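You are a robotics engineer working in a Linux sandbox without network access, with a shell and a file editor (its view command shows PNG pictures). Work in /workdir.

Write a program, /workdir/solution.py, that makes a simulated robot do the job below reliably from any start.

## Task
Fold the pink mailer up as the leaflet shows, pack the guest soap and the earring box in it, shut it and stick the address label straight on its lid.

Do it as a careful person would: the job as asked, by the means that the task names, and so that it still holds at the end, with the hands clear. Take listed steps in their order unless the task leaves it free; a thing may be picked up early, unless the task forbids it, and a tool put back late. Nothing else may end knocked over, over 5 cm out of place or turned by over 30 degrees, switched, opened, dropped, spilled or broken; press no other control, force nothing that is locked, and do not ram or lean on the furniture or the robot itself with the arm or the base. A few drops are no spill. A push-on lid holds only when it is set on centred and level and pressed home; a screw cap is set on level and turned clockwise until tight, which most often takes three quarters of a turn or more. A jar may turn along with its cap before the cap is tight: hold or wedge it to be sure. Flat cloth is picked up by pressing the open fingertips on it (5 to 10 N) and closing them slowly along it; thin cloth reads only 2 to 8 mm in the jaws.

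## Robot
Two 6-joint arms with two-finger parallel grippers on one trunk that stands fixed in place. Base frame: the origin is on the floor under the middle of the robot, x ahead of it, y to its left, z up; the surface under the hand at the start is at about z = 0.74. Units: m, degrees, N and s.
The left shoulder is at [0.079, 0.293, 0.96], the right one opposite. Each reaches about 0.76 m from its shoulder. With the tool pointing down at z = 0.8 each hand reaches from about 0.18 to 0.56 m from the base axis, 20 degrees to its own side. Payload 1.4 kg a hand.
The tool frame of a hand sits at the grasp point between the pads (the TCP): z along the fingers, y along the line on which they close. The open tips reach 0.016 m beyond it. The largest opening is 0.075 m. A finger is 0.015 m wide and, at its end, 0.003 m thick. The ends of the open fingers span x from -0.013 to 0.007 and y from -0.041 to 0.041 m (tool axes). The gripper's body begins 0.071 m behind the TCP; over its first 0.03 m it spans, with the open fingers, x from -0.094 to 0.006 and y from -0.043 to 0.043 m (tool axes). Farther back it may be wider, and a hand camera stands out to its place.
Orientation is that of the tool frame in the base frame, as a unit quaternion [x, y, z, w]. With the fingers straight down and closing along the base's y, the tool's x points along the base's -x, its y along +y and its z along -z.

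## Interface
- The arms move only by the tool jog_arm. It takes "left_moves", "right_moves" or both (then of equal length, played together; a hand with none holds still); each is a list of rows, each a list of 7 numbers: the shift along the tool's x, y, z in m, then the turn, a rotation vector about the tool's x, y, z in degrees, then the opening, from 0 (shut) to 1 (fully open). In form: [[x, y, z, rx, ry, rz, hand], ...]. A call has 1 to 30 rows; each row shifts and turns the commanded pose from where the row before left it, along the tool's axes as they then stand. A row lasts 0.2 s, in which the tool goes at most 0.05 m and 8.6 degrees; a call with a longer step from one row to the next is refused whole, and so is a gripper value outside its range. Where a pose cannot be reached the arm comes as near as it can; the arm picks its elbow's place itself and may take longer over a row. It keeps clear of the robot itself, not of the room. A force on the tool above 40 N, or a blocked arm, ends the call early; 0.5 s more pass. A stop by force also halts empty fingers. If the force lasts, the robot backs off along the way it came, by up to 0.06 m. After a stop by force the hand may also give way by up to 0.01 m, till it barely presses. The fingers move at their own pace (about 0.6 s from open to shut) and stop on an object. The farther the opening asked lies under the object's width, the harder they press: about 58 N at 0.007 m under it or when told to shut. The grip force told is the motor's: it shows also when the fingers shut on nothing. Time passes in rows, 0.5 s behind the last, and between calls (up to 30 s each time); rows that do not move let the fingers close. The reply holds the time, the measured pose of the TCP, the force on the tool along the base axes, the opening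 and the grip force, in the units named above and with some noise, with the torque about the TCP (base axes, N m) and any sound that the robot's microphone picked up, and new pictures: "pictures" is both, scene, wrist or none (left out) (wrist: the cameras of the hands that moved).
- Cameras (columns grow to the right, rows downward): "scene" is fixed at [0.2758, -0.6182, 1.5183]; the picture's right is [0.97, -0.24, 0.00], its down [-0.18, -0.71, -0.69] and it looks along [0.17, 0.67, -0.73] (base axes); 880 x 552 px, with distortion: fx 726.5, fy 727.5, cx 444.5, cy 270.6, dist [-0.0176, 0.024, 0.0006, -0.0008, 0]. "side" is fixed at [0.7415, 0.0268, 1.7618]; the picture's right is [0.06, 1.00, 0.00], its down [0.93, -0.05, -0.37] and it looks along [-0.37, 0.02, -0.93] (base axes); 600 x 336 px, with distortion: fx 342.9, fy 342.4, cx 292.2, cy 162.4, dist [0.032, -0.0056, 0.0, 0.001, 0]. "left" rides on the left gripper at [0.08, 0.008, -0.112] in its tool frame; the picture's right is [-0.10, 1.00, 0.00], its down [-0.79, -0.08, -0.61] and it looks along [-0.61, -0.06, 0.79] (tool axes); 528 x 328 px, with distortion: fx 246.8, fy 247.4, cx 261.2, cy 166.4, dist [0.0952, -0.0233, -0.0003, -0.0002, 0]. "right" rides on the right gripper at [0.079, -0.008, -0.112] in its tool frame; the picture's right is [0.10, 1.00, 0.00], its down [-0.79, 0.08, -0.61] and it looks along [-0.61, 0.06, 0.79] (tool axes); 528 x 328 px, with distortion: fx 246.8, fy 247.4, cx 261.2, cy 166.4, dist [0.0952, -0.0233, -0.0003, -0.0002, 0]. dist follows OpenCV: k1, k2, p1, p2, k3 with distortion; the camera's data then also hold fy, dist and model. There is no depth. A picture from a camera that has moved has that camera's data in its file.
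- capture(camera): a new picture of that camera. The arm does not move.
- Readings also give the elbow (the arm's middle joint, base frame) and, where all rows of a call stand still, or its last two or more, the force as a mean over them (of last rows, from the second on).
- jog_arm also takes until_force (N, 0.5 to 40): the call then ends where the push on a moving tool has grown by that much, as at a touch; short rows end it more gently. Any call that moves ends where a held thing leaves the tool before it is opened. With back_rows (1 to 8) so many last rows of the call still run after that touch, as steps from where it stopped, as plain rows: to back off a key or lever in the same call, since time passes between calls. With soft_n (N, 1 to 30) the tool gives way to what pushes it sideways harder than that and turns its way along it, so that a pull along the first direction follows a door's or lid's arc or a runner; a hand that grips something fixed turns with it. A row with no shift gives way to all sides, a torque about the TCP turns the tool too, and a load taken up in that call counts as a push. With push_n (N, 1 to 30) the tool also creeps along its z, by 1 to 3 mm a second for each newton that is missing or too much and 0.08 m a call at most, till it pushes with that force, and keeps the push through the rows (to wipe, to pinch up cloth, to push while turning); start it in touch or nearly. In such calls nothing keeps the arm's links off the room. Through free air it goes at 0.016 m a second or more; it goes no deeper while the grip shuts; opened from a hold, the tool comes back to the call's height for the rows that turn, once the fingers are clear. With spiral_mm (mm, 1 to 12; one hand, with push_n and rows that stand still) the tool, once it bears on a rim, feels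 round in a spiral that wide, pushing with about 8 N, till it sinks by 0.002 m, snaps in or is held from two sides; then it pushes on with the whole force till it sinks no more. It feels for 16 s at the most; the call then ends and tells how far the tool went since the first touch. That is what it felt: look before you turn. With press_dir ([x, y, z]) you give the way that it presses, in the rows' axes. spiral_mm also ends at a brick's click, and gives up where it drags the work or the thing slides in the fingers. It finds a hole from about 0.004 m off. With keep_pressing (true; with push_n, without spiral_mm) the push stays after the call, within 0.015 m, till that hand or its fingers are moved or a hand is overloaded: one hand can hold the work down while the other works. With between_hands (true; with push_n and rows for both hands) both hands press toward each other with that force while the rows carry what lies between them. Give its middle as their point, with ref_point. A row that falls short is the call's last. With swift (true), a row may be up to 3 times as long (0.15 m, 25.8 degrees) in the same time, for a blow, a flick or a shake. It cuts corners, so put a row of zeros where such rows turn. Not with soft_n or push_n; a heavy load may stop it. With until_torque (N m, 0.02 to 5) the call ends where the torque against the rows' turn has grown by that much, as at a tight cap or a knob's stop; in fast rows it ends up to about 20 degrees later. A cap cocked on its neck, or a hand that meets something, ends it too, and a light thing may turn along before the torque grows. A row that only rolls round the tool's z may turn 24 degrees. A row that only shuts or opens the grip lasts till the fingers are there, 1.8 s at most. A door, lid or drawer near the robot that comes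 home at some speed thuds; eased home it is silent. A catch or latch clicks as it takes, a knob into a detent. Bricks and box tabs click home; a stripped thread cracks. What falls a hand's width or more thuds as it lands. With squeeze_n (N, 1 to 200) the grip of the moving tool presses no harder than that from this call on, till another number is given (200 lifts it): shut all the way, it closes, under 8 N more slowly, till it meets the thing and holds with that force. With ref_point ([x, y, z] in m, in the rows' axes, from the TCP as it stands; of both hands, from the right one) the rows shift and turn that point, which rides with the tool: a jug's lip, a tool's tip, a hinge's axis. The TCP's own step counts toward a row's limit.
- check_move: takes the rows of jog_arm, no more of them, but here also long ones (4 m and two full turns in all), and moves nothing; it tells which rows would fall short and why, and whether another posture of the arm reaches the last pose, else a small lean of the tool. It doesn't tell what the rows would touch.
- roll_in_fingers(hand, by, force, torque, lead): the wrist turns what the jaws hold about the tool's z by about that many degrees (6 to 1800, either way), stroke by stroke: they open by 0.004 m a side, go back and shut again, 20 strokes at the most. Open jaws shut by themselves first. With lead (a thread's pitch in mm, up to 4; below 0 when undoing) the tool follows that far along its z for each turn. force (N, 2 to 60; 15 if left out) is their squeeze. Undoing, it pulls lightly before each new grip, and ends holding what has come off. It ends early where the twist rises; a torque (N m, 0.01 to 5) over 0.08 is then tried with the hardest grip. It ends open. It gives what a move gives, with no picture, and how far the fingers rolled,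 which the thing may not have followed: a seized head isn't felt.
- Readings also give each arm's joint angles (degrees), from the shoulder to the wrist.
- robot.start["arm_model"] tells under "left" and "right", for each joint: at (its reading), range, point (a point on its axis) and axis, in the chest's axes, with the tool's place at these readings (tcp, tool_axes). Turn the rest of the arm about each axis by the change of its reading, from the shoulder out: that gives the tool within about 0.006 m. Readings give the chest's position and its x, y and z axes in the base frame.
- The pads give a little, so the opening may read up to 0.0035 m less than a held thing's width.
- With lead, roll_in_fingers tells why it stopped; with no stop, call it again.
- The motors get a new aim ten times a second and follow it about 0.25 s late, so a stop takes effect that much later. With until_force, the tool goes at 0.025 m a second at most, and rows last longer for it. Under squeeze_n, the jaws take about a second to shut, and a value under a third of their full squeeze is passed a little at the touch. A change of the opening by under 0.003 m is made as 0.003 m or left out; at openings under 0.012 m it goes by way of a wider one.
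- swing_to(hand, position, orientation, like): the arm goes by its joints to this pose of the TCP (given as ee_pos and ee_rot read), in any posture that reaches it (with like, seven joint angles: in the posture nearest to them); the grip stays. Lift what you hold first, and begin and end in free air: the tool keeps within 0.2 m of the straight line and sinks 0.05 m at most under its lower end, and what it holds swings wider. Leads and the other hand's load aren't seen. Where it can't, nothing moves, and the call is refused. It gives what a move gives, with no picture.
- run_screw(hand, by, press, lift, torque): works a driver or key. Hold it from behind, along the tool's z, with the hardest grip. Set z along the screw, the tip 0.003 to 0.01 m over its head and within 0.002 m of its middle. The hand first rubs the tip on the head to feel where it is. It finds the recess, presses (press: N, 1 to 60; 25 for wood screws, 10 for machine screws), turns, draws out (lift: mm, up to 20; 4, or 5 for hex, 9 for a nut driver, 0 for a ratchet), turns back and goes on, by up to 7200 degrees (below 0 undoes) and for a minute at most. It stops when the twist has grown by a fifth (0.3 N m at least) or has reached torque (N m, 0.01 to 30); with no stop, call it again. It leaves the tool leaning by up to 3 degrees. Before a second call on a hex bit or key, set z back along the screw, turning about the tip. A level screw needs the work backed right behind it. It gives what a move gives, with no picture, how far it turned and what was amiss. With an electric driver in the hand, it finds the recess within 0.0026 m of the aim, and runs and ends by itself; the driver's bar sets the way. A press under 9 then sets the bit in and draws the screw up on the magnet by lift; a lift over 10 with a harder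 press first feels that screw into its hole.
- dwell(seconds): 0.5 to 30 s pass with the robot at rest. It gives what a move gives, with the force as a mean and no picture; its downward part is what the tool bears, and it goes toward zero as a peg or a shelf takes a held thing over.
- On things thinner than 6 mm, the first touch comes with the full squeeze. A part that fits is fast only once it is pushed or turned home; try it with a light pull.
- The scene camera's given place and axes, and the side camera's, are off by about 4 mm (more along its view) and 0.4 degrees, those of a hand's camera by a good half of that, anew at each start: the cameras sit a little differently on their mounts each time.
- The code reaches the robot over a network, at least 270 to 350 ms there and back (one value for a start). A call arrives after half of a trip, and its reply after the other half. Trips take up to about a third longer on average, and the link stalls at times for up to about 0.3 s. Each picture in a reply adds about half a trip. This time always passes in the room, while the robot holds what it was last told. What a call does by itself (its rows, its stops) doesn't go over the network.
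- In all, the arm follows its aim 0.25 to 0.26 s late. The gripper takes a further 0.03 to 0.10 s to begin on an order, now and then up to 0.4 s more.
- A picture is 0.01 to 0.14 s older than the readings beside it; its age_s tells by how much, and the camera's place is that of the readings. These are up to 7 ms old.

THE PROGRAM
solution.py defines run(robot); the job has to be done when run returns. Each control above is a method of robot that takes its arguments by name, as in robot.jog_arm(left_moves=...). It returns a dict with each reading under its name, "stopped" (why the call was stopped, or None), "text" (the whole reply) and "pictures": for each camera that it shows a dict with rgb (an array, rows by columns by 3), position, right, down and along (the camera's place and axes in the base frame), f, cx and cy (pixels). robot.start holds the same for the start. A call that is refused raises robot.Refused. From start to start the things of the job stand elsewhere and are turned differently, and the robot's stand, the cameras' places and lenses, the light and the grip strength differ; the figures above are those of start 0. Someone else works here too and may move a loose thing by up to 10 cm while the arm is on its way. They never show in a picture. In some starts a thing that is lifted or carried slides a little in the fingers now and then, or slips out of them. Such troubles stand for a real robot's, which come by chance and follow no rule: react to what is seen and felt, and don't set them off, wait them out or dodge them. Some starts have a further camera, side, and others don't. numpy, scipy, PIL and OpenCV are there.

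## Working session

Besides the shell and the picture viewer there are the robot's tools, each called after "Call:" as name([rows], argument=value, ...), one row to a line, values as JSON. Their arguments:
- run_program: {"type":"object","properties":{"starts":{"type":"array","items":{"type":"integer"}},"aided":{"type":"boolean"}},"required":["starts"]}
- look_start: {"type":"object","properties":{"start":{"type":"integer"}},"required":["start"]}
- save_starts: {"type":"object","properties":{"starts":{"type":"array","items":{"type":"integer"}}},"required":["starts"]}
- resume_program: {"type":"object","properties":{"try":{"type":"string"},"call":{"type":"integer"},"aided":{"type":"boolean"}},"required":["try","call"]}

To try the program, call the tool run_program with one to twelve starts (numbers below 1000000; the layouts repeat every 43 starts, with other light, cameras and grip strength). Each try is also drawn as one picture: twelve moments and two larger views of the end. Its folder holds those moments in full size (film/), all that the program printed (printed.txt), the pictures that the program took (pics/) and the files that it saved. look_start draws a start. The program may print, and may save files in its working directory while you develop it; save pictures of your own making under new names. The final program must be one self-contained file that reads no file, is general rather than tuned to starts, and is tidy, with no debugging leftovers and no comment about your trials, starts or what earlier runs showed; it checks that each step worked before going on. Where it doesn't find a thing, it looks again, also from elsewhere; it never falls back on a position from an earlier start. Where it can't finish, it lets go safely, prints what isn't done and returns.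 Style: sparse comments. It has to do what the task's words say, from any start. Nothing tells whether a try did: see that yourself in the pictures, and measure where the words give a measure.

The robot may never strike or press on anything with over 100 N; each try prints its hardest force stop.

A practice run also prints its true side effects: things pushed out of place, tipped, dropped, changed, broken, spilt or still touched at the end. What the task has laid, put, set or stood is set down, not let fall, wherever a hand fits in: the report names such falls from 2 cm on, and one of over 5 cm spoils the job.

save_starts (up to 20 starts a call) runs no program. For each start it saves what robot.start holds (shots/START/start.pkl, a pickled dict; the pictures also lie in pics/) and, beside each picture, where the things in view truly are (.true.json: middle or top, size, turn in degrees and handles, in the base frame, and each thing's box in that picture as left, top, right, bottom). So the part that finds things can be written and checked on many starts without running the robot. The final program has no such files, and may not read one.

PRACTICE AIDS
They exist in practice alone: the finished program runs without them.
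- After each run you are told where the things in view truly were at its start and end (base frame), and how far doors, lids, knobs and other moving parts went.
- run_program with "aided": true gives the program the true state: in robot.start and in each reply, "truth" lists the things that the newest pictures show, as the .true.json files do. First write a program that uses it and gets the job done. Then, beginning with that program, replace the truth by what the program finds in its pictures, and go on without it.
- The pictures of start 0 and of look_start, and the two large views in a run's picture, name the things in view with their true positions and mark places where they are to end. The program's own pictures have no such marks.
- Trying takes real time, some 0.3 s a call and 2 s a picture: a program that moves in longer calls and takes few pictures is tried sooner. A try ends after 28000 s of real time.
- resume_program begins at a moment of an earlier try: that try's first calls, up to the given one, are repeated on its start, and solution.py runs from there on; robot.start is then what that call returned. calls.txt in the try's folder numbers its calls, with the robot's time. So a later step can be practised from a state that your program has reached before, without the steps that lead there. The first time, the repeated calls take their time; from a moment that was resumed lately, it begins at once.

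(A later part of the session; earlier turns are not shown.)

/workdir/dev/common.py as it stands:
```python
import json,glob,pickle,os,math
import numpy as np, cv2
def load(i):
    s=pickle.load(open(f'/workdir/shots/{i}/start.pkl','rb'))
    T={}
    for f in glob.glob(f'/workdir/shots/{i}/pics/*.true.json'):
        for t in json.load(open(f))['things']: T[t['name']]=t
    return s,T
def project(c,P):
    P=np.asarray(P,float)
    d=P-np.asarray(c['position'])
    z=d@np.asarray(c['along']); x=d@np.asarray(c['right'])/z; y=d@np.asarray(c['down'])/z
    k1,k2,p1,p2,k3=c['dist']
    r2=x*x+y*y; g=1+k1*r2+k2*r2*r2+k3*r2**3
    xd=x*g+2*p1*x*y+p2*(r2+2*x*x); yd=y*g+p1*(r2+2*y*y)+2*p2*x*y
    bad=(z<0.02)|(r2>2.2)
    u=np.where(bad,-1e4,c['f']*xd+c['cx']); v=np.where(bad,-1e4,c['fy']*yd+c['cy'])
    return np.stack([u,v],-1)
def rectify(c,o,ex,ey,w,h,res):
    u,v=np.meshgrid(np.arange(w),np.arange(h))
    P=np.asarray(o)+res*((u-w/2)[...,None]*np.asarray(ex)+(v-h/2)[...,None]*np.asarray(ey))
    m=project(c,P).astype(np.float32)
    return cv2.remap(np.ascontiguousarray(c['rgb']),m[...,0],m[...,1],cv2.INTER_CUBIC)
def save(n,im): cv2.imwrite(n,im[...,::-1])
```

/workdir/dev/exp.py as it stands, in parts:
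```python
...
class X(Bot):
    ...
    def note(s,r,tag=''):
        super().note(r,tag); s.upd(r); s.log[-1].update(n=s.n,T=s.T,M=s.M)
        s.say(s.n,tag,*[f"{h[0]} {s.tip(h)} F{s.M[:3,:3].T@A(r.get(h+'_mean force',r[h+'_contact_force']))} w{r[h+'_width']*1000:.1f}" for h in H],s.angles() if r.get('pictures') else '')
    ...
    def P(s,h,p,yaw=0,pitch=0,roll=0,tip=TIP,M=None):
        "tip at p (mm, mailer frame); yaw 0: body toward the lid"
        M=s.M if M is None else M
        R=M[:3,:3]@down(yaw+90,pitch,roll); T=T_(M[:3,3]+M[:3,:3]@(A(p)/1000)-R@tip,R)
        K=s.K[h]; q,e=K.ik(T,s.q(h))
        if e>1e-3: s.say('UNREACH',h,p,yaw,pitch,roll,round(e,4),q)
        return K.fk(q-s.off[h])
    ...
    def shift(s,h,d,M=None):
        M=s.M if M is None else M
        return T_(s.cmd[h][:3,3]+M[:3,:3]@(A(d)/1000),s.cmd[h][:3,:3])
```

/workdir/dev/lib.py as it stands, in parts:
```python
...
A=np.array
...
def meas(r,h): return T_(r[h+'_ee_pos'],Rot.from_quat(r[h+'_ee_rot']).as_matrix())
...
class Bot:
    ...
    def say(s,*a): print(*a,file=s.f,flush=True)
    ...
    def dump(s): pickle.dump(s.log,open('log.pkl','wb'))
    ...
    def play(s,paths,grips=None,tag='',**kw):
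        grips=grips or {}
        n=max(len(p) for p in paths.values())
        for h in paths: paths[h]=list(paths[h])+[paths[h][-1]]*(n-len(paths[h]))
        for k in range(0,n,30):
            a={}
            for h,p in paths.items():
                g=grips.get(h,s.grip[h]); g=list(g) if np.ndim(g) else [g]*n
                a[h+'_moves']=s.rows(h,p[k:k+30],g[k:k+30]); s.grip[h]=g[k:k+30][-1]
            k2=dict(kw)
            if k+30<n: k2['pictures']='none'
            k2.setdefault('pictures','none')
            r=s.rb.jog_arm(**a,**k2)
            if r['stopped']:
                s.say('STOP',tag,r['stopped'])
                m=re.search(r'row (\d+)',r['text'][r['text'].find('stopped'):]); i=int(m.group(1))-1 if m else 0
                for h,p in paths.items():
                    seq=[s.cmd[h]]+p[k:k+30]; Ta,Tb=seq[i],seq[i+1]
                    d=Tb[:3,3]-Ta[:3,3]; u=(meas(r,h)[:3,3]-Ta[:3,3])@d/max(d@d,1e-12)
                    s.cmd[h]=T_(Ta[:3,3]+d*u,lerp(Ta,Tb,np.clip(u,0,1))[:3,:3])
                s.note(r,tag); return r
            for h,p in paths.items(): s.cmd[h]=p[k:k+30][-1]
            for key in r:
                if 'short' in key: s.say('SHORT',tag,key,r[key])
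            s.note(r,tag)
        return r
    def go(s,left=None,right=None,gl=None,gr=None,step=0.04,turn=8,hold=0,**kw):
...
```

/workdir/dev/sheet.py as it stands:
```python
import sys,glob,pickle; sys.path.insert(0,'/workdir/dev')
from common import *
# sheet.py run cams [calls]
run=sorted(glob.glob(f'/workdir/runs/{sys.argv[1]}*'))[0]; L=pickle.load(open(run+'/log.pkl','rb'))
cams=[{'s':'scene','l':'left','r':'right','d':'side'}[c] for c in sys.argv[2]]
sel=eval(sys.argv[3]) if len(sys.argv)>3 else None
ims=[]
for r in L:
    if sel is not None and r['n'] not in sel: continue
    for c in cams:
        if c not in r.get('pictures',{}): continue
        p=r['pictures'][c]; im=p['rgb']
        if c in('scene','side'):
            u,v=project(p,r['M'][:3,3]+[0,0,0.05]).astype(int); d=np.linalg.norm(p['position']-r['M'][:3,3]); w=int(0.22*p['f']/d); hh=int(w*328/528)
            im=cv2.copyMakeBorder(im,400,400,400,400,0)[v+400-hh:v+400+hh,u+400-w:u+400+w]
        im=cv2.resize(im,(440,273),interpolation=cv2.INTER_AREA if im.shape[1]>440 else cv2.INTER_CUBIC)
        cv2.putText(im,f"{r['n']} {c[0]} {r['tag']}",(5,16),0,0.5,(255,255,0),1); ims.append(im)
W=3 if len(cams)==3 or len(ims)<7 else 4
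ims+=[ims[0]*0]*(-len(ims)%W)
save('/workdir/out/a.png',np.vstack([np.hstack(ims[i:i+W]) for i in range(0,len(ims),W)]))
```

View /workdir/out/a.png

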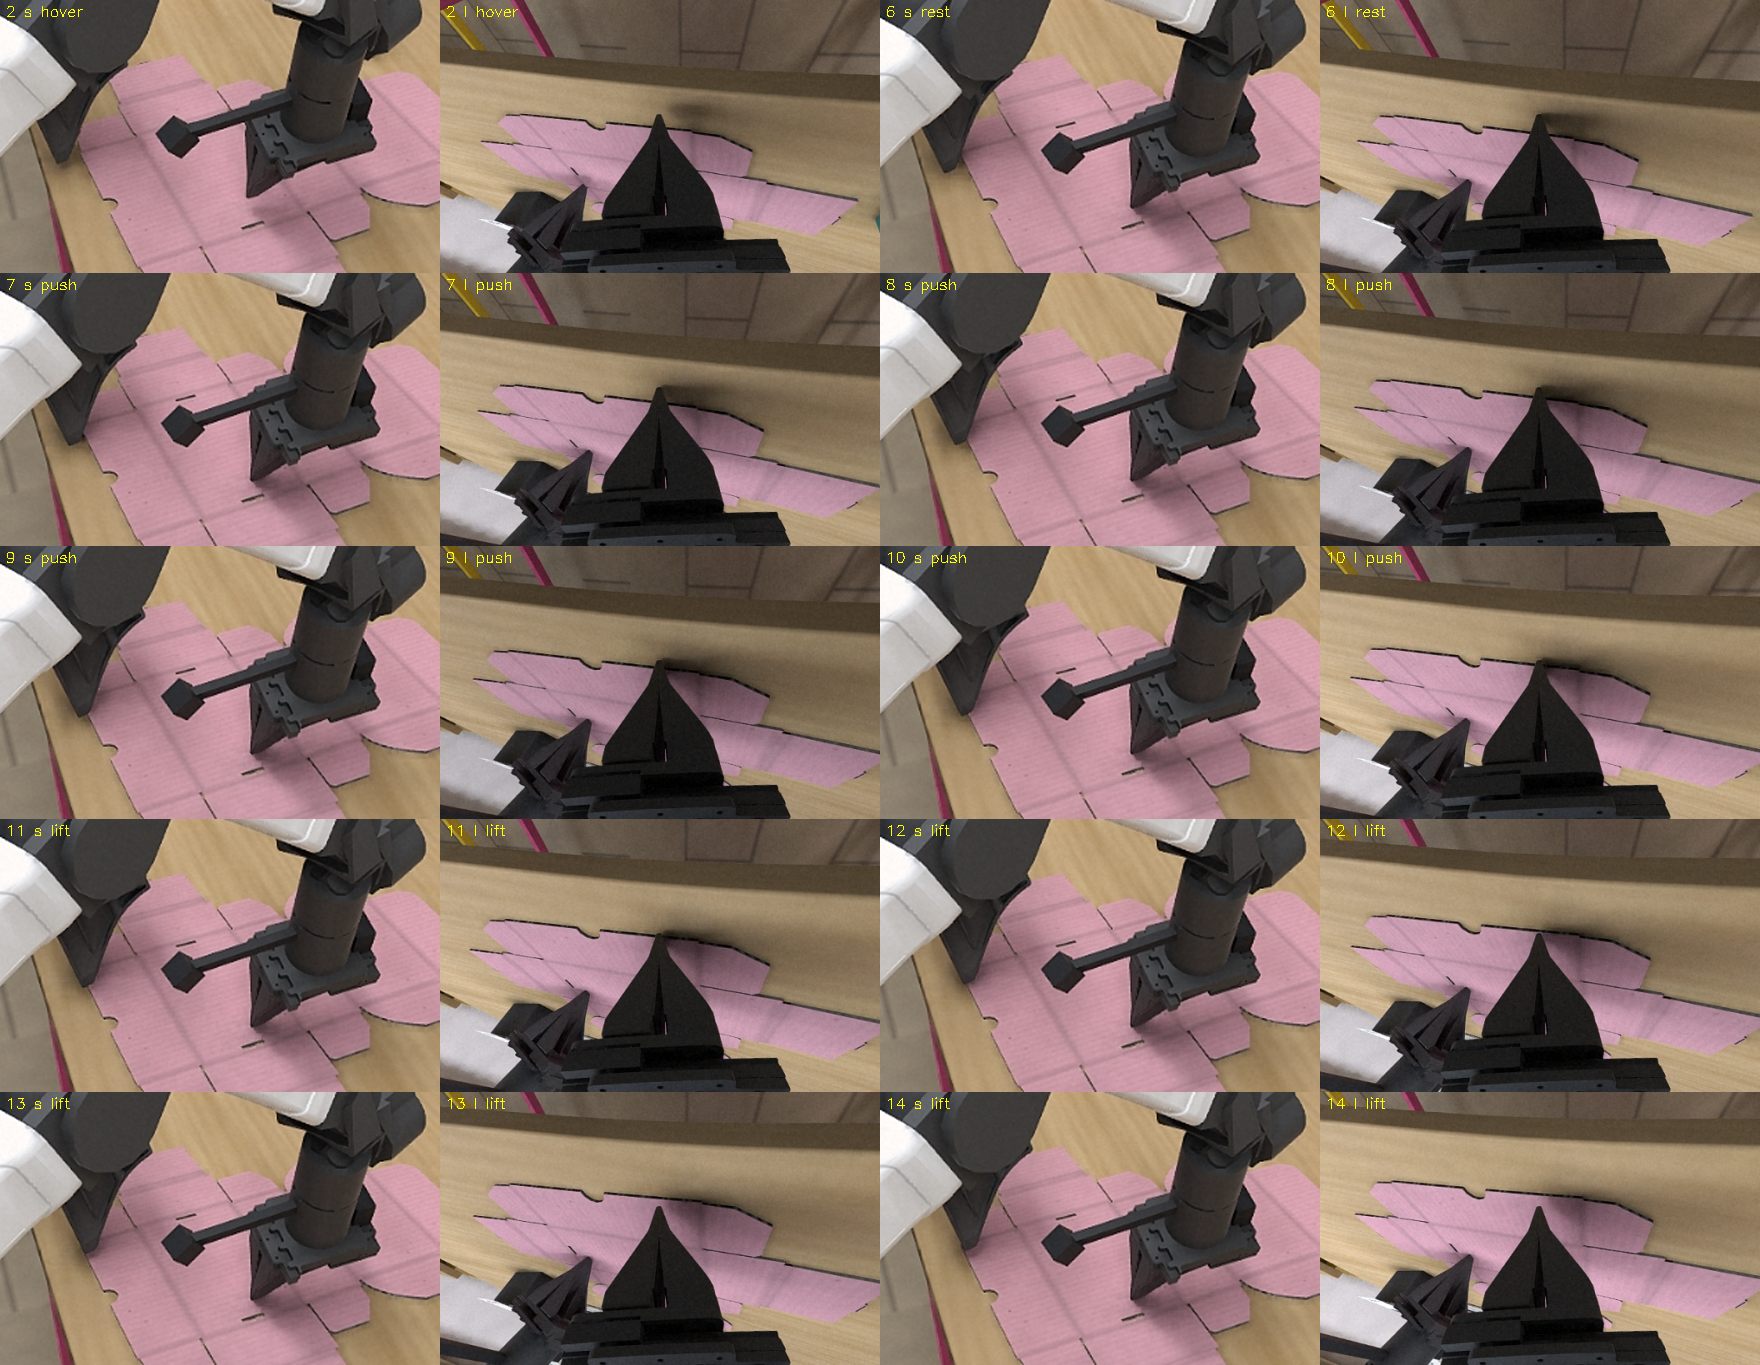

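```bash
cd /workdir && cat > solution.py <<'E'
import sys; sys.path.insert(0,'/workdir/dev')
from exp import *
def run(robot):
    b=X(robot,20); P=b.P
    L=lambda p,**k:P('left',p,**{**dict(yaw=0,pitch=15,roll=-20),**k})
    R=lambda p,**k:P('right',p,**{**dict(yaw=0,pitch=0,roll=20),**k})
    b.go(left=L([-60,-122,120]),right=R([60,20,120]),gl=0,gr=0)
    b.go(left=L([-60,-122,15]),right=R([60,20,15]),tag='hover')
    for z in (8,5,2,-1,-4,-7,-10):
        b.go(left=L([-60,-122,z]),right=R([60,20,z]),hold=3,tag=f'z{z}')
    b.go(left=L([-60,-122,-3]),hold=3,tag='rest',pictures='both')
    for k in range(6):
        b.go(left=b.shift('left',[0,4,0]),step=0.002,tag='push',hold=2,pictures='both' if k>3 else 'none')
    for k in range(5):
        b.go(left=b.shift('left',[0,1,4]),step=0.002,tag='lift',hold=2,pictures='both')
    b.dump()
E
```

```text
(no output)
```

Call:
run_program(starts=[20], aided=true)

```text
start 20: the program ran to its end; ended at 39 s after 21 calls; force stops 1, the hardest at 43 N; side effects: order mailer is still touched; picture: runs/008_start20/film.png
truly, at the start (base frame, m): pink mailer middle [0.438, 0.045, 0.741], turned -86.0 degrees; guest soap middle [0.679, 0.22, 0.749], turned 51.0 degrees; pink mailer inside top [0.442, 0.046, 0.743], turned -86.0 degrees; earring box middle [0.375, 0.306, 0.749], turned -77.0 degrees; address label middle [0.61, -0.24, 0.815], turned -64.0 degrees; pink mailer right front ear middle [0.365, -0.073, 0.741], turned to -0.0 degrees (shut 90.0, open 0.0); pink mailer front wall middle [0.356, 0.04, 0.741], turned to 0.0 degrees (shut 90.0, open 0.0); pink mailer left front ear middle [0.349, 0.152, 0.741], turned to -0.0 degrees (shut 90.0, open 0.0); pink mailer left inner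 wall middle [0.424, 0.236, 0.741], turned to -0.0 degrees (shut 90.0, open 0.0); pink mailer left wall top middle [0.426, 0.203, 0.741], turned to -0.0 degrees (shut 90.0, open 0.0); pink mailer left outer wall middle [0.429, 0.169, 0.741], turned to -0.0 degrees (shut 90.0, open 0.0); pink mailer right outer wall middle [0.446, -0.078, 0.741], turned to -0.0 degrees (shut 90.0, open 0.0); pink mailer right wall top middle [0.449, -0.112, 0.741], turned to -0.0 degrees (shut 90.0, open 0.0); pink mailer right inner wall middle [0.451, -0.145, 0.741], turned to -0.0 degrees (shut 90.0, open 0.0); pink mailer left back ear middle [0.51, 0.163, 0.741], turned to 0.0 degrees (shut 90.0, open 0.0); pink mailer right back ear middle [0.526, -0.061, 0.741], turned to 0.0 degrees (shut 90.0, open 0.0)
truly, at the end (base frame, m): pink mailer middle [0.438, 0.046, 0.741], turned -86.0 degrees; guest soap middle [0.679, 0.22, 0.749], turned 51.0 degrees; pink mailer inside top [0.442, 0.046, 0.743], turned -86.0 degrees; earring box middle [0.375, 0.306, 0.749], turned -77.0 degrees; address label middle [0.61, -0.24, 0.815], turned -64.0 degrees; pink mailer right outer wall middle [0.446, -0.078, 0.741], turned to 0.0 degrees (shut 90.0, open 0.0); pink mailer left front ear middle [0.349, 0.152, 0.742], turned to 0.0 degrees (shut 90.0, open 0.0); pink mailer front wall middle [0.356, 0.04, 0.741], turned to -0.0 degrees (shut 90.0, open 0.0); pink mailer right back ear middle [0.526, -0.061, 0.741], turned to 0.0 degrees (shut 90.0, open 0.0); pink mailer right wall top middle [0.449, -0.112, 0.741], turned to -0.0 degrees (shut 90.0, open 0.0); pink mailer back wall middle [0.52, 0.051, 0.741], turned to 0.0 degrees (shut 90.0, open 0.0); pink mailer right front ear middle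 [0.365, -0.072, 0.742], turned to 0.0 degrees (shut 90.0, open 0.0); pink mailer left outer wall middle [0.429, 0.169, 0.741], turned to -0.0 degrees (shut 90.0, open 0.0); pink mailer right inner wall middle [0.451, -0.145, 0.741], turned to -0.0 degrees (shut 90.0, open 0.0); pink mailer left wall top middle [0.426, 0.203, 0.741], turned to 0.0 degrees (shut 90.0, open 0.0); pink mailer right lid wing middle [0.607, -0.047, 0.741], turned to 0.0 degrees (shut 90.0, open 0.0)
truly, parts that move: pink mailer right front ear turns from 90 (shut) to 0 (open) degrees: -0 at the start, -0 to -0 on the way, 0 at the end; pink mailer front wall turns from 90 (shut) to 0 (open) degrees: 0 at the start, 0 to 0 on the way, -0 at the end; pink mailer left front ear turns from 90 (shut) to 0 (open) degrees: -0 at the start, -0 to -0 on the way, 0 at the end; pink mailer left inner wall turns from 90 (shut) to 0 (open) degrees: -0 at the start, -0 to -0 on the way, -0 at the end; pink mailer left wall top turns from 90 (shut) to 0 (open) degrees: -0 at the start, -0 to -0 on the way, 0 at the end; pink mailer left outer wall turns from 90 (shut) to 0 (open) degrees: -0 at the start, -0 to -0 on the way, -0 at the end; pink mailer right outer wall turns from 90 (shut) to 0 (open) degrees: -0 at the start, -0 to -0 on the way, 0 at the end; pink mailer right wall top turns from 90 (shut) to 0 (open) degrees: -0 at the start, -0 to -0 on the way, -0 at the end
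```

```bash
cd /workdir && R=$(ls runs | tail -1); cat runs/$R/log.txt; python3 dev/sheet.py $R l
```

```text
1  l [ -63.4 -121.3  121.7] F[1.6 2.1 0.8] w0.0 r [ 58.4  23.2 122.7] F[ 3.4 -5.4 -0.7] w0.0 
2 hover l [ -66.1 -125.9   13.8] F[-0.4  1.   1.2] w0.0 r [62.1 15.2 18.2] F[ 1.  -0.1  1.4] w0.0 
3 z8 l [ -61.7 -120.3    8. ] F[0.1 0.  2.1] w0.0 r [60.3 20.1 10.7] F[-0.2 -0.7  2. ] w0.0 
4 z5 l [ -60.6 -120.8    5.5] F[-0.7  0.3  2.5] w0.0 r [60.1 20.5  6.9] F[ 0.2 -1.7  1.6] w0.0 
5 z2 l [ -61.1 -121.8    2.5] F[-2.1 -1.   4.1] w0.0 r [61.  20.6  5.3] F[-0.5 -0.5  1.7] w0.0 
6 z-1 l [ -61.6 -122.1    1.8] F[-3.6 -0.6 13.3] w0.0 r [60.2 19.5  4.2] F[0.5 0.5 4.7] w0.0 
7 z-4 l [ -61.6 -122.5    1. ] F[-8.7 -1.1 26.1] w0.0 r [58.9 18.5  3. ] F[ 4.1 -6.   9. ] w0.0 
8 z-7 l [ -62.6 -124.4   -2. ] F[-11.4  -1.9  32.6] w0.0 r [58.9 18.7  2.7] F[ 4.9 -5.  12.1] w0.0 
STOP z-10 stopped in row 3 (left hand): the force on the tool passed its limit at 43 N (the readings are from after the stop); the commanded pose is now the measured one
9 z-10 l [ -60.8 -122.6    1.7] F[-14.1  -3.8  38.4] w0.0 r [58.5 18.9  4.5] F[ 5.5 -3.3 15.3] w0.0 
10 rest l [ -61.5 -124.1    3.6] F[ 0.3  1.5 -2.7] w0.0 r [58.4 18.8  4.8] F[ 1.6 -0.   3.4] w0.0 M[0.438, 0.045, 0.741] -86.0 t0 
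11 push l [ -61.  -120.     4.9] F[-1.2 -2.4  1.4] w0.0 r [58.4 18.8  4.8] F[ 1.1 -0.1  3.2] w0.0 
12 push l [ -61.5 -115.9    4.8] F[-1.  -2.7  1.2] w0.0 r [58.4 18.8  4.8] F[1.5 0.4 2.9] w0.0 
13 push l [ -61.2 -111.2    4.9] F[-0.8 -3.   1.4] w0.0 r [58.4 18.7  4.7] F[ 1.5 -0.   3.1] w0.0 
14 push l [ -62.1 -107.4    4.1] F[-0.9 -3.4  2.1] w0.0 r [58.4 18.8  4.8] F[1.1 0.2 3.1] w0.0 
15 push l [ -62.4 -106.7    4. ] F[-1.1 -4.4  3.3] w0.0 r [58.4 18.8  4.8] F[1.  0.6 2.9] w0.0 M[0.438, 0.045, 0.741] -86.0 t0 
16 push l [ -62.4 -106.5    4. ] F[-1.2 -4.4  3.1] w0.0 r [58.4 18.8  4.8] F[1.2 0.5 3.1] w0.0 M[0.438, 0.045, 0.741] -86.0 t0 
17 lift l [ -61.2 -101.     7.3] F[ 0.8 -0.2 -2.9] w0.0 r [58.4 18.8  4.8] F[1.4 0.6 2.9] w0.0 M[0.438, 0.045, 0.741] -86.0 t0 
18 lift l [-60.6 -99.8  11.3] F[ 0.6 -0.4 -3.3] w0.0 r [58.4 18.8  4.8] F[1.  0.3 3.4] w0.0 M[0.438, 0.045, 0.741] -86.0 t0 
19 lift l [-60.3 -98.2  15.8] F[ 1.5  0.7 -2.9] w0.0 r [59.4 18.7  4.8] F[0.9 0.1 3.1] w0.0 M[0.438, 0.046, 0.741] -86.0 t0 
20 lift l [-60.7 -97.7  19.8] F[ 0.7 -0.  -2.7] w0.0 r [59.3 18.7  4.8] F[ 0.8 -0.   3. ] w0.0 M[0.438, 0.046, 0.741] -86.0 t0 
21 lift l [-59.6 -95.5  23.9] F[ 0.4  0.2 -3.6] w0.0 r [59.3 18.6  4.8] F[0.9 0.2 3.2] w0.0 M[0.438, 0.046, 0.741] -86.0 t0 
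```

```bash
cd /workdir && python3 - <<'E'
s=open('dev/lib.py').read()
s=s.replace("""                s.note(r,tag); return r
""","""                if 'now the measured' in r['stopped']: s.cmd={h:meas(r,h) for h in H}
                s.note(r,tag); return r
""").replace("s.say('STOP',tag,r['stopped'])","s.say('STOP',tag,r['stopped'][:95])")
open('dev/lib.py','w').write(s)
E
cat > solution.py <<'E'
import sys; sys.path.insert(0,'/workdir/dev')
from exp import *
def run(robot):
    b=X(robot,20); P=b.P
    w=0.03
    L=lambda p,**k:P('left',p,**{**dict(yaw=0,pitch=0,roll=-30,tip=A([-0.002,w/2+0.002,0.016])),**k})
    R=lambda p,**k:P('right',p,**{**dict(yaw=0,pitch=0,roll=10),**k})
    b.go(left=L([-232,25,120]),right=R([0,0,120]),gl=w/0.075,gr=0)
    b.go(left=L([-232,25,12]),right=R([0,0,15]),tag='hover')
    b.go(right=R([0,0,-6]),hold=2,step=0.01,tag='press')
    b.go(left=L([-232,25,-10]),until_force=7,step=0.003,tag='touch')
    b.go(left=b.shift('left',[0,0,0]),hold=2,tag='rest',pictures='both')
    for k in range(6):
        b.go(left=b.shift('left',[4,0,0]),step=0.002,tag='push',hold=2,pictures='both' if k>1 else 'none')
    for k in range(5):
        b.go(left=b.shift('left',[1,0,4]),step=0.002,tag='lift',hold=2,pictures='both')
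    b.dump()
E
```

```text
(no output)
```

Call:
run_program(starts=[20], aided=true)

```text
start 20: the program ran to its end; ended at 32 s after 16 calls; force stops 0; side effects: order mailer is still touched; picture: runs/009_start20/film.png
truly, at the start (base frame, m): pink mailer middle [0.438, 0.045, 0.741], turned -86.0 degrees; guest soap middle [0.679, 0.22, 0.749], turned 51.0 degrees; pink mailer inside top [0.442, 0.046, 0.743], turned -86.0 degrees; earring box middle [0.375, 0.306, 0.749], turned -77.0 degrees; address label middle [0.61, -0.24, 0.815], turned -64.0 degrees; pink mailer right front ear middle [0.365, -0.073, 0.741], turned to -0.0 degrees (shut 90.0, open 0.0); pink mailer front wall middle [0.356, 0.04, 0.741], turned to 0.0 degrees (shut 90.0, open 0.0); pink mailer left front ear middle [0.349, 0.152, 0.741], turned to -0.0 degrees (shut 90.0, open 0.0); pink mailer left inner wall middle [0.424, 0.236, 0.741], turned to -0.0 degrees (shut 90.0, open 0.0); pink mailer left wall top middle [0.426, 0.203, 0.741], turned to -0.0 degrees (shut 90.0, open 0.0); pink mailer left outer wall middle [0.429, 0.169, 0.741], turned to -0.0 degrees (shut 90.0, open 0.0); pink mailer right outer wall middle [0.446, -0.078, 0.741], turned to -0.0 degrees (shut 90.0, open 0.0); pink mailer right wall top middle [0.449, -0.112, 0.741], turned to -0.0 degrees (shut 90.0, open 0.0); pink mailer right inner wall middle [0.451, -0.145, 0.741], turned to -0.0 degrees (shut 90.0, open 0.0); pink mailer left back ear middle [0.51, 0.163, 0.741], turned to 0.0 degrees (shut 90.0, open 0.0); pink mailer right back ear middle [0.526, -0.061, 0.741], turned to 0.0 degrees (shut 90.0, open 0.0)
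truly, at the end (base frame, m): pink mailer middle [0.438, 0.031, 0.741], turned -86.0 degrees; guest soap middle [0.679, 0.22, 0.749], turned 51.0 degrees; pink mailer inside top [0.442, 0.031, 0.743], turned -86.0 degrees; earring box middle [0.375, 0.306, 0.749], turned -77.0 degrees; address label middle [0.61, -0.24, 0.815], turned -64.0 degrees; pink mailer left inner wall middle [0.426, 0.221, 0.742], turned to 0.0 degrees (shut 90.0, open 0.0); pink mailer left wall top middle [0.428, 0.188, 0.742], turned to 0.0 degrees (shut 90.0, open 0.0); pink mailer front wall middle [0.357, 0.025, 0.742], turned to 0.0 degrees (shut 90.0, open 0.0); pink mailer back wall middle [0.52, 0.036, 0.741], turned to -0.0 degrees (shut 90.0, open 0.0); pink mailer left outer wall middle [0.43, 0.154, 0.742], turned to 0.0 degrees (shut 90.0, open 0.0); pink mailer left back ear middle [0.512, 0.148, 0.742], turned to 0.0 degrees (shut 90.0, open 0.0); pink mailer left front ear middle [0.351, 0.138, 0.742], turned to 0.0 degrees (shut 90.0, open 0.0); pink mailer right outer wall middle [0.446, -0.093, 0.742], turned to 0.0 degrees (shut 90.0, open 0.0); pink mailer right front ear middle [0.365, -0.087, 0.742], turned to 0.0 degrees (shut 90.0, open 0.0); pink mailer right back ear middle [0.526, -0.077, 0.742], turned to 0.0 degrees (shut 90.0, open 0.0); pink mailer right wall top middle [0.448, -0.127, 0.742], turned to 0.0 degrees (shut 90.0, open 0.0)
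truly, parts that move: pink mailer right front ear turns from 90 (shut) to 0 (open) degrees: -0 at the start, -0 to -0 on the way, 0 at the end; pink mailer front wall turns from 90 (shut) to 0 (open) degrees: 0 at the start, 0 to 0 on the way, 0 at the end; pink mailer left front ear turns from 90 (shut) to 0 (open) degrees: -0 at the start, -0 to -0 on the way, 0 at the end; pink mailer left inner wall turns from 90 (shut) to 0 (open) degrees: -0 at the start, -0 to -0 on the way, 0 at the end; pink mailer left wall top turns from 90 (shut) to 0 (open) degrees: -0 at the start, -0 to -0 on the way, 0 at the end; pink mailer left outer wall turns from 90 (shut) to 0 (open) degrees: -0 at the start, -0 to 0.2 on the way, 0 at the end; pink mailer right outer wall turns from 90 (shut) to 0 (open) degrees: -0 at the start, -0 to -0 on the way, 0 at the end; pink mailer right wall top turns from 90 (shut) to 0 (open) degrees: -0 at the start, -0 to -0 on the way, 0 at the end
```

```bash
cd /workdir && R=$(ls runs | tail -1); cat runs/$R/log.txt; python3 dev/sheet.py $R l "[5,8,9,11,12,16]"
```

```text
UNREACH right [0, 0, 120] 0 0 10 0.0254 [36.8 68.8 22.  83.4 81.6 33.3]
1  l [-221.    25.3  131.7] F[ 0.6 -6.8  0.8] w30.4 r [  1.7  -5.1 115.6] F[-1.   3.7 -1.7] w0.0 
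2 hover l [-218.4   25.2   22.2] F[-0.9  0.3  1.4] w30.4 r [ 0.8 -1.4 17.3] F[ 4.  -4.7  0.8] w0.0 
3 press l [-218.3   26.9   21.5] F[ 0.  -0.5  1.5] w30.4 r [-0.1 -3.4  3.7] F[-1.   4.2 11.2] w0.0 
STOP touch stopped in row 8 (left hand): the force on the tool changed by as much as was asked; the comman
4 touch l [-217.1   23.8    5.4] F[ 0.9 -3.5  0.6] w30.4 r [-0.4 -3.3  5.4] F[-0.8  2.6  4. ] w0.0 
5 rest l [-217.1   24.     5.4] F[-1.2  2.3  2.5] w30.4 r [-0.4 -3.3  5.5] F[-1.   2.5  3. ] w0.0 M[0.438, 0.045, 0.741] -86.0 t0 
6 push l [-216.    24.     5.3] F[-5.   3.3  3.9] w30.4 r [-0.4 -3.3  5.5] F[-0.9  2.3  2.8] w0.0 
7 push l [-215.3   23.6    5.2] F[-6.2  4.7  4.8] w30.7 r [-0.4 -3.3  5.5] F[-0.6  2.3  2.3] w0.0 
8 push l [-214.9   23.5    4.5] F[-7.6  3.5  7.3] w30.7 r [-0.4 -3.3  5.5] F[-0.4  1.6  2.3] w0.0 M[0.438, 0.045, 0.741] -86.0 t0 
9 push l [-214.1   23.7    4.2] F[-9.2  0.3  8.6] w30.7 r [-0.3 -3.3  5.5] F[-0.4  1.9  2.2] w0.0 M[0.438, 0.045, 0.741] -86.0 t0 
10 push l [-212.9   23.6    3.7] F[-10.8   0.6  10.6] w30.9 r [-0.3 -3.2  5.5] F[-0.5  1.7  2.1] w0.0 M[0.438, 0.045, 0.741] -86.0 t0 
11 push l [-212.5   23.4    3.3] F[-12.4   2.6  12.1] w30.9 r [-0.3 -3.2  5.5] F[-0.3  1.4  2.2] w0.0 M[0.438, 0.045, 0.741] -86.0 t0 
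12 lift l [-211.3   25.2    6.4] F[-2.   1.7  1. ] w30.7 r [-12.9  -2.6   5.7] F[0.2 0.7 1.8] w0.0 M[0.438, 0.032, 0.742] -86.0 t0 
13 lift l [-210.7   25.1    7.5] F[-2.4  0.4 -2.2] w30.7 r [-13.7  -2.8   5.5] F[0.7 0.9 2.6] w0.0 M[0.438, 0.031, 0.741] -86.0 t0 
14 lift l [-205.7   26.3   12.3] F[-0.7  0.7 -2.9] w30.4 r [-13.6  -2.8   5.4] F[0.8 0.9 2. ] w0.0 M[0.438, 0.031, 0.741] -86.0 t0 
15 lift l [-205.2   26.9   17.1] F[-0.4  0.1 -2.3] w30.4 r [-13.6  -2.8   5.4] F[0.7 0.8 2.5] w0.0 M[0.438, 0.031, 0.741] -86.0 t0 
16 lift l [-203.6   26.8   21.7] F[-0.5  2.7 -2.3] w30.4 r [-13.6  -2.8   5.4] F[0.4 0.7 2.2] w0.0 M[0.438, 0.031, 0.741] -86.0 t0 
```

View /workdir/out/a.png

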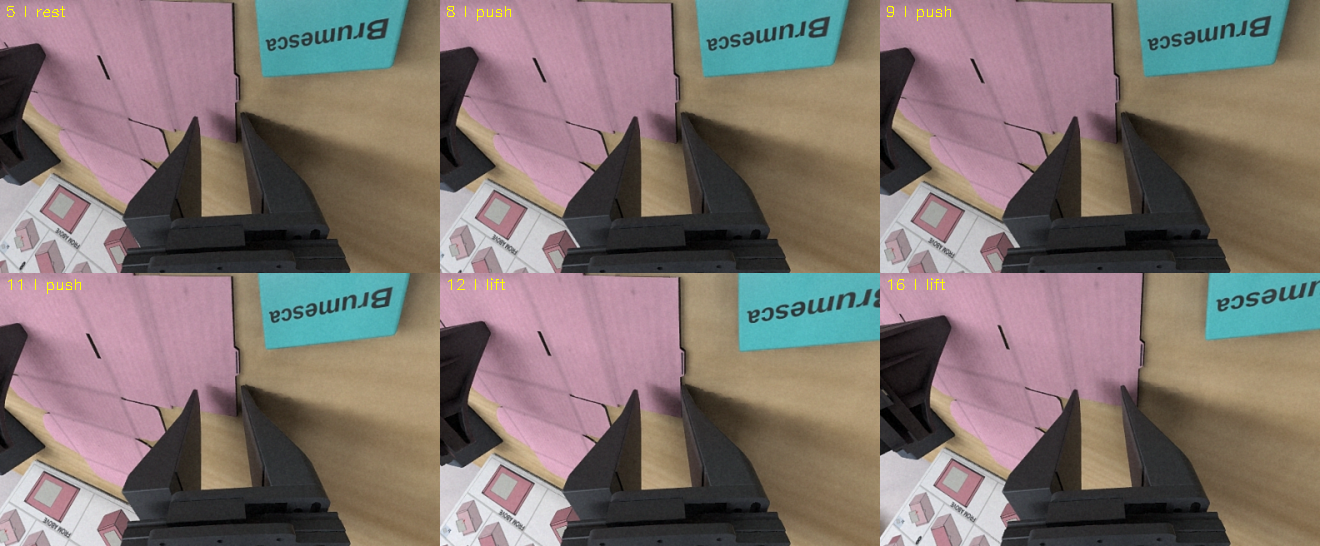

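```bash
cd /workdir && cat > solution.py <<'E'
import sys; sys.path.insert(0,'/workdir/dev')
from exp import *
def run(robot):
    b=X(robot,20); P=b.P
    w=0.03
    L=lambda p,**k:P('left',p,**{**dict(yaw=0,pitch=0,roll=-30,tip=A([-0.002,w/2+0.002,0.016])),**k})
    R=lambda p,**k:P('right',p,**{**dict(yaw=0,pitch=0,roll=10),**k})
    b.go(left=L([-228,25,80]),right=R([0,0,80]),gl=w/0.075,gr=0)
    b.go(left=L([-228,25,12]),right=R([0,0,15]),tag='hover')
    b.go(right=R([0,0,-10]),hold=2,step=0.01,tag='press')
    b.go(left=L([-228,25,6]),hold=2,step=0.003,tag='near')
    b.go(left=L([-228,25,-10]),until_force=7,step=0.003,tag='touch')
    b.go(left=b.shift('left',[0,0,0]),hold=2,tag='rest')
    b.go(right=b.shift('right',[0,0,0]),hold=2,tag='rest r')
    b.go(right=b.shift('right',[0,0,0]),hold=8,push_n=15,keep_pressing=True,tag='keep')
    b.go(left=b.shift('left',[12,0,0]),step=0.003,tag='push',hold=2,pictures='both')
    for k in range(4):
        b.go(left=b.shift('left',[1,0,1.5]),step=0.002,tag='lift',hold=2,pictures='both')
    for k in range(4):
        b.go(left=b.shift('left',[2,0,6]),step=0.002,tag='lift',hold=2,pictures='both')
    b.dump()
E
```

```text
(no output)
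```

Call:
run_program(starts=[20], aided=true)

```text
start 20: the program ran to its end; ended at 34 s after 17 calls; force stops 0; side effects: order mailer is still touched; picture: runs/010_start20/film.png
truly, at the start (base frame, m): pink mailer middle [0.438, 0.045, 0.741], turned -86.0 degrees; guest soap middle [0.679, 0.22, 0.749], turned 51.0 degrees; pink mailer inside top [0.442, 0.046, 0.743], turned -86.0 degrees; earring box middle [0.375, 0.306, 0.749], turned -77.0 degrees; address label middle [0.61, -0.24, 0.815], turned -64.0 degrees; pink mailer right front ear middle [0.365, -0.073, 0.741], turned to -0.0 degrees (shut 90.0, open 0.0); pink mailer front wall middle [0.356, 0.04, 0.741], turned to 0.0 degrees (shut 90.0, open 0.0); pink mailer left front ear middle [0.349, 0.152, 0.741], turned to -0.0 degrees (shut 90.0, open 0.0); pink mailer left inner wall middle [0.424, 0.236, 0.741], turned to -0.0 degrees (shut 90.0, open 0.0); pink mailer left wall top middle [0.426, 0.203, 0.741], turned to -0.0 degrees (shut 90.0, open 0.0); pink mailer left outer wall middle [0.429, 0.169, 0.741], turned to -0.0 degrees (shut 90.0, open 0.0); pink mailer right outer wall middle [0.446, -0.078, 0.741], turned to -0.0 degrees (shut 90.0, open 0.0); pink mailer right wall top middle [0.449, -0.112, 0.741], turned to -0.0 degrees (shut 90.0, open 0.0); pink mailer right inner wall middle [0.451, -0.145, 0.741], turned to -0.0 degrees (shut 90.0, open 0.0); pink mailer left back ear middle [0.51, 0.163, 0.741], turned to 0.0 degrees (shut 90.0, open 0.0); pink mailer right back ear middle [0.526, -0.061, 0.741], turned to 0.0 degrees (shut 90.0, open 0.0)
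truly, at the end (base frame, m): pink mailer middle [0.438, 0.045, 0.741], turned -86.0 degrees; guest soap middle [0.679, 0.22, 0.749], turned 51.0 degrees; pink mailer inside top [0.442, 0.046, 0.743], turned -86.0 degrees; earring box middle [0.375, 0.306, 0.749], turned -77.0 degrees; address label middle [0.61, -0.24, 0.815], turned -64.0 degrees; pink mailer left inner wall middle [0.424, 0.234, 0.752], turned to 9.2 degrees (shut 90.0, open 0.0); pink mailer left wall top middle [0.426, 0.203, 0.742], turned to 9.0 degrees (shut 90.0, open 0.0); pink mailer front wall middle [0.356, 0.04, 0.741], turned to 0.0 degrees (shut 90.0, open 0.0); pink mailer back wall middle [0.52, 0.051, 0.741], turned to 0.0 degrees (shut 90.0, open 0.0); pink mailer left outer wall middle [0.429, 0.169, 0.741], turned to -0.0 degrees (shut 90.0, open 0.0); pink mailer right outer wall middle [0.446, -0.078, 0.741], turned to 0.0 degrees (shut 90.0, open 0.0); pink mailer left back ear middle [0.51, 0.163, 0.741], turned to 0.0 degrees (shut 90.0, open 0.0); pink mailer right front ear middle [0.365, -0.073, 0.741], turned to 0.0 degrees (shut 90.0, open 0.0); pink mailer right back ear middle [0.526, -0.061, 0.741], turned to 0.0 degrees (shut 90.0, open 0.0); pink mailer left front ear middle [0.349, 0.152, 0.741], turned to 0.0 degrees (shut 90.0, open 0.0); pink mailer right wall top middle [0.449, -0.112, 0.741], turned to -0.0 degrees (shut 90.0, open 0.0)
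truly, parts that move: pink mailer right front ear turns from 90 (shut) to 0 (open) degrees: -0 at the start, -0 to -0 on the way, 0 at the end; pink mailer front wall turns from 90 (shut) to 0 (open) degrees: 0 at the start, 0 to 0 on the way, 0 at the end; pink mailer left front ear turns from 90 (shut) to 0 (open) degrees: -0 at the start, -0 to -0 on the way, 0 at the end; pink mailer left inner wall turns from 90 (shut) to 0 (open) degrees: -0 at the start, -0 to 9.2 on the way, 9.2 at the end; pink mailer left wall top turns from 90 (shut) to 0 (open) degrees: -0 at the start, -0 to 9 on the way, 9 at the end; pink mailer left outer wall turns from 90 (shut) to 0 (open) degrees: -0 at the start, -0 to 1.2 on the way, -0 at the end; pink mailer right outer wall turns from 90 (shut) to 0 (open) degrees: -0 at the start, -0 to -0 on the way, 0 at the end; pink mailer right wall top turns from 90 (shut) to 0 (open) degrees: -0 at the start, -0 to -0 on the way, -0 at the end
```

```bash
cd /workdir && R=$(ls runs | tail -1); cat runs/$R/log.txt; python3 dev/sheet.py $R l "[9,11,13,14,15,17]"
```

```text
1  l [-215.5   25.3   92.3] F[ 0.6 -6.5  1.4] w30.4 r [-2.3  2.1 78.3] F[-1.1  3.8 -1.2] w0.0 
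2 hover l [-213.9   21.6   22.9] F[-0.6  0.1  0.9] w30.4 r [ 2.5 -2.3 17.8] F[ 4.9 -6.1  0.2] w0.0 
3 press l [-213.9   25.6   21.6] F[ 0.4 -1.7  1.5] w30.4 r [ 0.9 -3.1  2.9] F[-0.1  4.4 15.2] w0.0 
4 near l [-214.2   25.2   15.3] F[ 0.2 -0.2  1.8] w30.4 r [ 0.8 -3.1  2.8] F[ 0.4  3.  14.8] w0.0 
STOP touch stopped in row 6 (left hand): the force on the tool changed by as much as was asked; the comman
5 touch l [-213.7   23.3    5.5] F[-0.9  0.3  3.7] w30.4 r [ 0.3 -2.6  5.1] F[-1.2  2.5  4.5] w0.0 
6 rest l [-213.5   23.5    5.6] F[-2.6  4.7  2.1] w30.4 r [ 0.3 -2.7  5.2] F[-0.7  2.2  3.8] w0.0 
7 rest r l [-213.5   23.6    5.6] F[-2.7  4.3  2. ] w30.4 r [ 0.3 -2.7  5.2] F[-0.3  2.2  3.6] w0.0 
8 keep l [-213.5   23.6    5.6] F[-0.9 -0.2  0.6] w30.4 r [ 0.2 -3.8  2.8] F[ 4.4 -1.6 14.1] w0.0 
9 push l [-210.7   23.3    4.6] F[-7.6  3.5  7.3] w30.7 r [ 0.2 -3.8  2.6] F[ 5.4 -2.8 15.9] w0.0 M[0.438, 0.045, 0.741] -86.0 t0 
10 lift l [-210.7   23.4    4.7] F[-7.4  4.1  6.1] w30.7 r [ 0.2 -3.8  2.6] F[ 5.6 -3.  16.2] w0.0 M[0.438, 0.045, 0.741] -86.0 t0 
11 lift l [-210.5   23.4    4.9] F[-7.9  4.2  4.9] w30.7 r [ 0.2 -3.8  2.6] F[ 5.4 -2.6 16.4] w0.0 M[0.438, 0.045, 0.741] -86.0 t0 
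12 lift l [-210.2   23.3    4.8] F[-7.8  2.1  3.8] w30.9 r [ 0.2 -3.8  2.6] F[ 5.1 -2.  16.5] w0.0 M[0.438, 0.045, 0.741] -86.0 t0 
13 lift l [-210.2   23.4    4.9] F[-7.5  2.   2.5] w30.9 r [ 0.2 -4.   2.7] F[ 4.7 -2.  16.5] w0.0 M[0.438, 0.045, 0.741] -86.0 t0 
14 lift l [-210.    23.6    8.1] F[-6.5  2.  -2.9] w30.9 r [ 0.2 -4.   2.7] F[ 4.9 -1.4 16.5] w0.0 M[0.438, 0.045, 0.741] -86.0 t0 low=1
15 lift l [-209.2   23.6   11.9] F[-7.6  0.5 -2.2] w31.1 r [ 0.2 -3.9  2.7] F[ 4.4 -1.2 16.2] w0.0 M[0.438, 0.045, 0.741] -86.0 t0 liw=2 low=1 lwt=2
16 lift l [-208.6   23.9   19.2] F[-6.7 -0.  -2.2] w31.1 r [ 0.2 -3.9  2.7] F[ 4.3 -0.9 16.4] w0.0 M[0.438, 0.045, 0.741] -86.0 t0 liw=5 low=1 lwt=5
17 lift l [-206.1   24.    25.7] F[-7.9  0.  -1.4] w31.1 r [ 0.3 -3.9  2.7] F[ 4.3 -0.1 16.6] w0.0 M[0.438, 0.045, 0.741] -86.0 t0 liw=9 lwt=9
```

```bash
cd /workdir
cat > solution.py <<'E'
import sys; sys.path.insert(0,'/workdir/dev')
from exp import *
def run(robot):
    b=X(robot,20,('010',17)); P=b.P
    w=0.03
    L=lambda p,**k:P('left',p,**{**dict(yaw=0,pitch=0,roll=-30,tip=A([-0.002,w/2,0.016])),**k})
    b.say(inv(b.M)@b.cmd['left'])
    for p,ro in (([-204,25,32],-40),([-198,25,40],-50),([-190,25,46],-55),([-180,25,50],-55),([-165,25,52],-55),([-150,25,55],-55)):
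        b.go(left=L(p,roll=ro),step=0.004,turn=3,tag='in',hold=1,pictures='both')
    b.go(left=L([-240,25,40],roll=-55),step=0.02,tag='rel',hold=3,pictures='both')
    b.go(left=L([-240,25,40],roll=-55),tag='rel',hold=25,pictures='both')
    b.dump()
E
```

```text
(no output)
```

Call:
resume_program(try="010_start20", call=17, aided=true)

```text
start 20: the program ran to its end; ended at 56 s after 8 calls; force stops 0; side effects: order mailer is still touched; picture: runs/011_start20/film.png
truly, at the start (base frame, m): pink mailer middle [0.438, 0.045, 0.741], turned -86.0 degrees; guest soap middle [0.679, 0.22, 0.749], turned 51.0 degrees; pink mailer inside top [0.442, 0.046, 0.743], turned -86.0 degrees; earring box middle [0.375, 0.306, 0.749], turned -77.0 degrees; address label middle [0.61, -0.24, 0.815], turned -64.0 degrees; pink mailer right front ear middle [0.365, -0.073, 0.741], turned to -0.0 degrees (shut 90.0, open 0.0); pink mailer front wall middle [0.356, 0.04, 0.741], turned to 0.0 degrees (shut 90.0, open 0.0); pink mailer left front ear middle [0.349, 0.152, 0.741], turned to -0.0 degrees (shut 90.0, open 0.0); pink mailer left inner wall middle [0.424, 0.236, 0.741], turned to -0.0 degrees (shut 90.0, open 0.0); pink mailer left wall top middle [0.426, 0.203, 0.741], turned to -0.0 degrees (shut 90.0, open 0.0); pink mailer left outer wall middle [0.429, 0.169, 0.741], turned to -0.0 degrees (shut 90.0, open 0.0); pink mailer right outer wall middle [0.446, -0.078, 0.741], turned to -0.0 degrees (shut 90.0, open 0.0); pink mailer right wall top middle [0.449, -0.112, 0.741], turned to -0.0 degrees (shut 90.0, open 0.0); pink mailer right inner wall middle [0.451, -0.145, 0.741], turned to -0.0 degrees (shut 90.0, open 0.0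); pink mailer left back ear middle [0.51, 0.163, 0.741], turned to 0.0 degrees (shut 90.0, open 0.0); pink mailer right back ear middle [0.526, -0.061, 0.741], turned to 0.0 degrees (shut 90.0, open 0.0)
truly, at the end (base frame, m): pink mailer middle [0.438, 0.046, 0.741], turned -86.0 degrees; guest soap middle [0.679, 0.22, 0.749], turned 51.0 degrees; pink mailer inside top [0.442, 0.046, 0.743], turned -86.0 degrees; earring box middle [0.375, 0.306, 0.749], turned -77.0 degrees; address label middle [0.61, -0.24, 0.815], turned -64.0 degrees; pink mailer front wall middle [0.356, 0.04, 0.741], turned to 0.0 degrees (shut 90.0, open 0.0); pink mailer left inner wall middle [0.424, 0.236, 0.742], turned to -0.1 degrees (shut 90.0, open 0.0); pink mailer back wall middle [0.519, 0.051, 0.741], turned to 0.0 degrees (shut 90.0, open 0.0); pink mailer left wall top middle [0.426, 0.203, 0.742], turned to -0.1 degrees (shut 90.0, open 0.0); pink mailer right outer wall middle [0.446, -0.078, 0.741], turned to 0.0 degrees (shut 90.0, open 0.0); pink mailer right front ear middle [0.365, -0.072, 0.741], turned to 0.0 degrees (shut 90.0, open 0.0); pink mailer left outer wall middle [0.429, 0.169, 0.742], turned to 0.2 degrees (shut 90.0, open 0.0); pink mailer right back ear middle [0.526, -0.061, 0.741], turned to 0.0 degrees (shut 90.0, open 0.0); pink mailer left front ear middle [0.349, 0.152, 0.741], turned to 0.0 degrees (shut 90.0, open 0.0); pink mailer left back ear middle [0.51, 0.163, 0.741], turned to 0.0 degrees (shut 90.0, open 0.0); pink mailer right wall top middle [0.449, -0.112, 0.741], turned to -0.0 degrees (shut 90.0, open 0.0)
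truly, parts that move: pink mailer right front ear turns from 90 (shut) to 0 (open) degrees: -0 at the start, -0 to -0 on the way, 0 at the end; pink mailer front wall turns from 90 (shut) to 0 (open) degrees: 0 at the start, 0 to 0 on the way, 0 at the end; pink mailer left front ear turns from 90 (shut) to 0 (open) degrees: -0 at the start, -0 to -0 on the way, 0 at the end; pink mailer left inner wall turns from 90 (shut) to 0 (open) degrees: -0 at the start, -0.1 to 9.2 on the way, -0.1 at the end; pink mailer left wall top turns from 90 (shut) to 0 (open) degrees: -0 at the start, -0.1 to 9 on the way, -0.1 at the end; pink mailer left outer wall turns from 90 (shut) to 0 (open) degrees: -0 at the start, -0 to 1.2 on the way, 0.2 at the end; pink mailer right outer wall turns from 90 (shut) to 0 (open) degrees: -0 at the start, -0 to -0 on the way, 0 at the end; pink mailer right wall top turns from 90 (shut) to 0 (open) degrees: -0 at the start, -0 to -0 on the way, -0 at the end
```

```bash
cd /workdir && R=$(ls runs | tail -1); cat runs/$R/log.txt; python3 dev/sheet.py $R l
```

```text
[[ 0.  -0.9  0.5 -0.2]
 [-1.  -0.   0.   0. ]
 [-0.  -0.5 -0.9  0.1]
 [ 0.   0.   0.   1. ]]
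18 in l [-193.3   26.7   40.8] F[ 1.  -4.8  2. ] w30.4 r [ 0.1 -3.7  2.8] F[ 5.1  0.  16.2] w0.0 M[0.438, 0.045, 0.741] -86.0 t0 
19 in l [-188.7   26.    49.3] F[ 2.1 -4.8  2. ] w30.4 r [-0.  -3.7  2.8] F[ 4.3  0.6 16.6] w0.0 M[0.438, 0.045, 0.741] -86.0 t0 
20 in l [-182.1   25.4   56. ] F[ 0.8 -2.3  1.7] w30.4 r [-0.  -3.7  2.8] F[ 3.5  0.4 15.6] w0.0 M[0.438, 0.045, 0.741] -86.0 t0 
21 in l [-173.8   23.2   57.6] F[-2.   4.8 -2.4] w30.4 r [-0.  -3.7  2.9] F[ 3.5  0.6 16.4] w0.0 M[0.438, 0.045, 0.741] -86.0 t0 
22 in l [-158.1   22.9   59.2] F[-2.2  5.7 -2.4] w30.4 r [-0.  -3.7  2.9] F[ 3.4  0.1 16.6] w0.0 M[0.438, 0.045, 0.741] -86.0 t0 
23 in l [-143.5   23.    62.9] F[-1.5  4.9 -3.1] w30.4 r [-0.  -3.7  2.9] F[ 3.5 -0.2 17.4] w0.0 M[0.438, 0.045, 0.741] -86.0 t0 
24 rel l [-230.7   27.8   52.5] F[ 2.4 -4.3  1.7] w30.4 r [-0.1 -3.8  2.9] F[ 3.6  1.5 16.6] w0.0 M[0.438, 0.045, 0.741] -86.0 t0 
25 rel l [-229.8   27.8   52.3] F[ 2.  -4.   1.5] w30.4 r [ 0.8 -3.9  2.9] F[ 3.3  1.7 16.6] w0.0 M[0.438, 0.046, 0.741] -86.0 t0 
```

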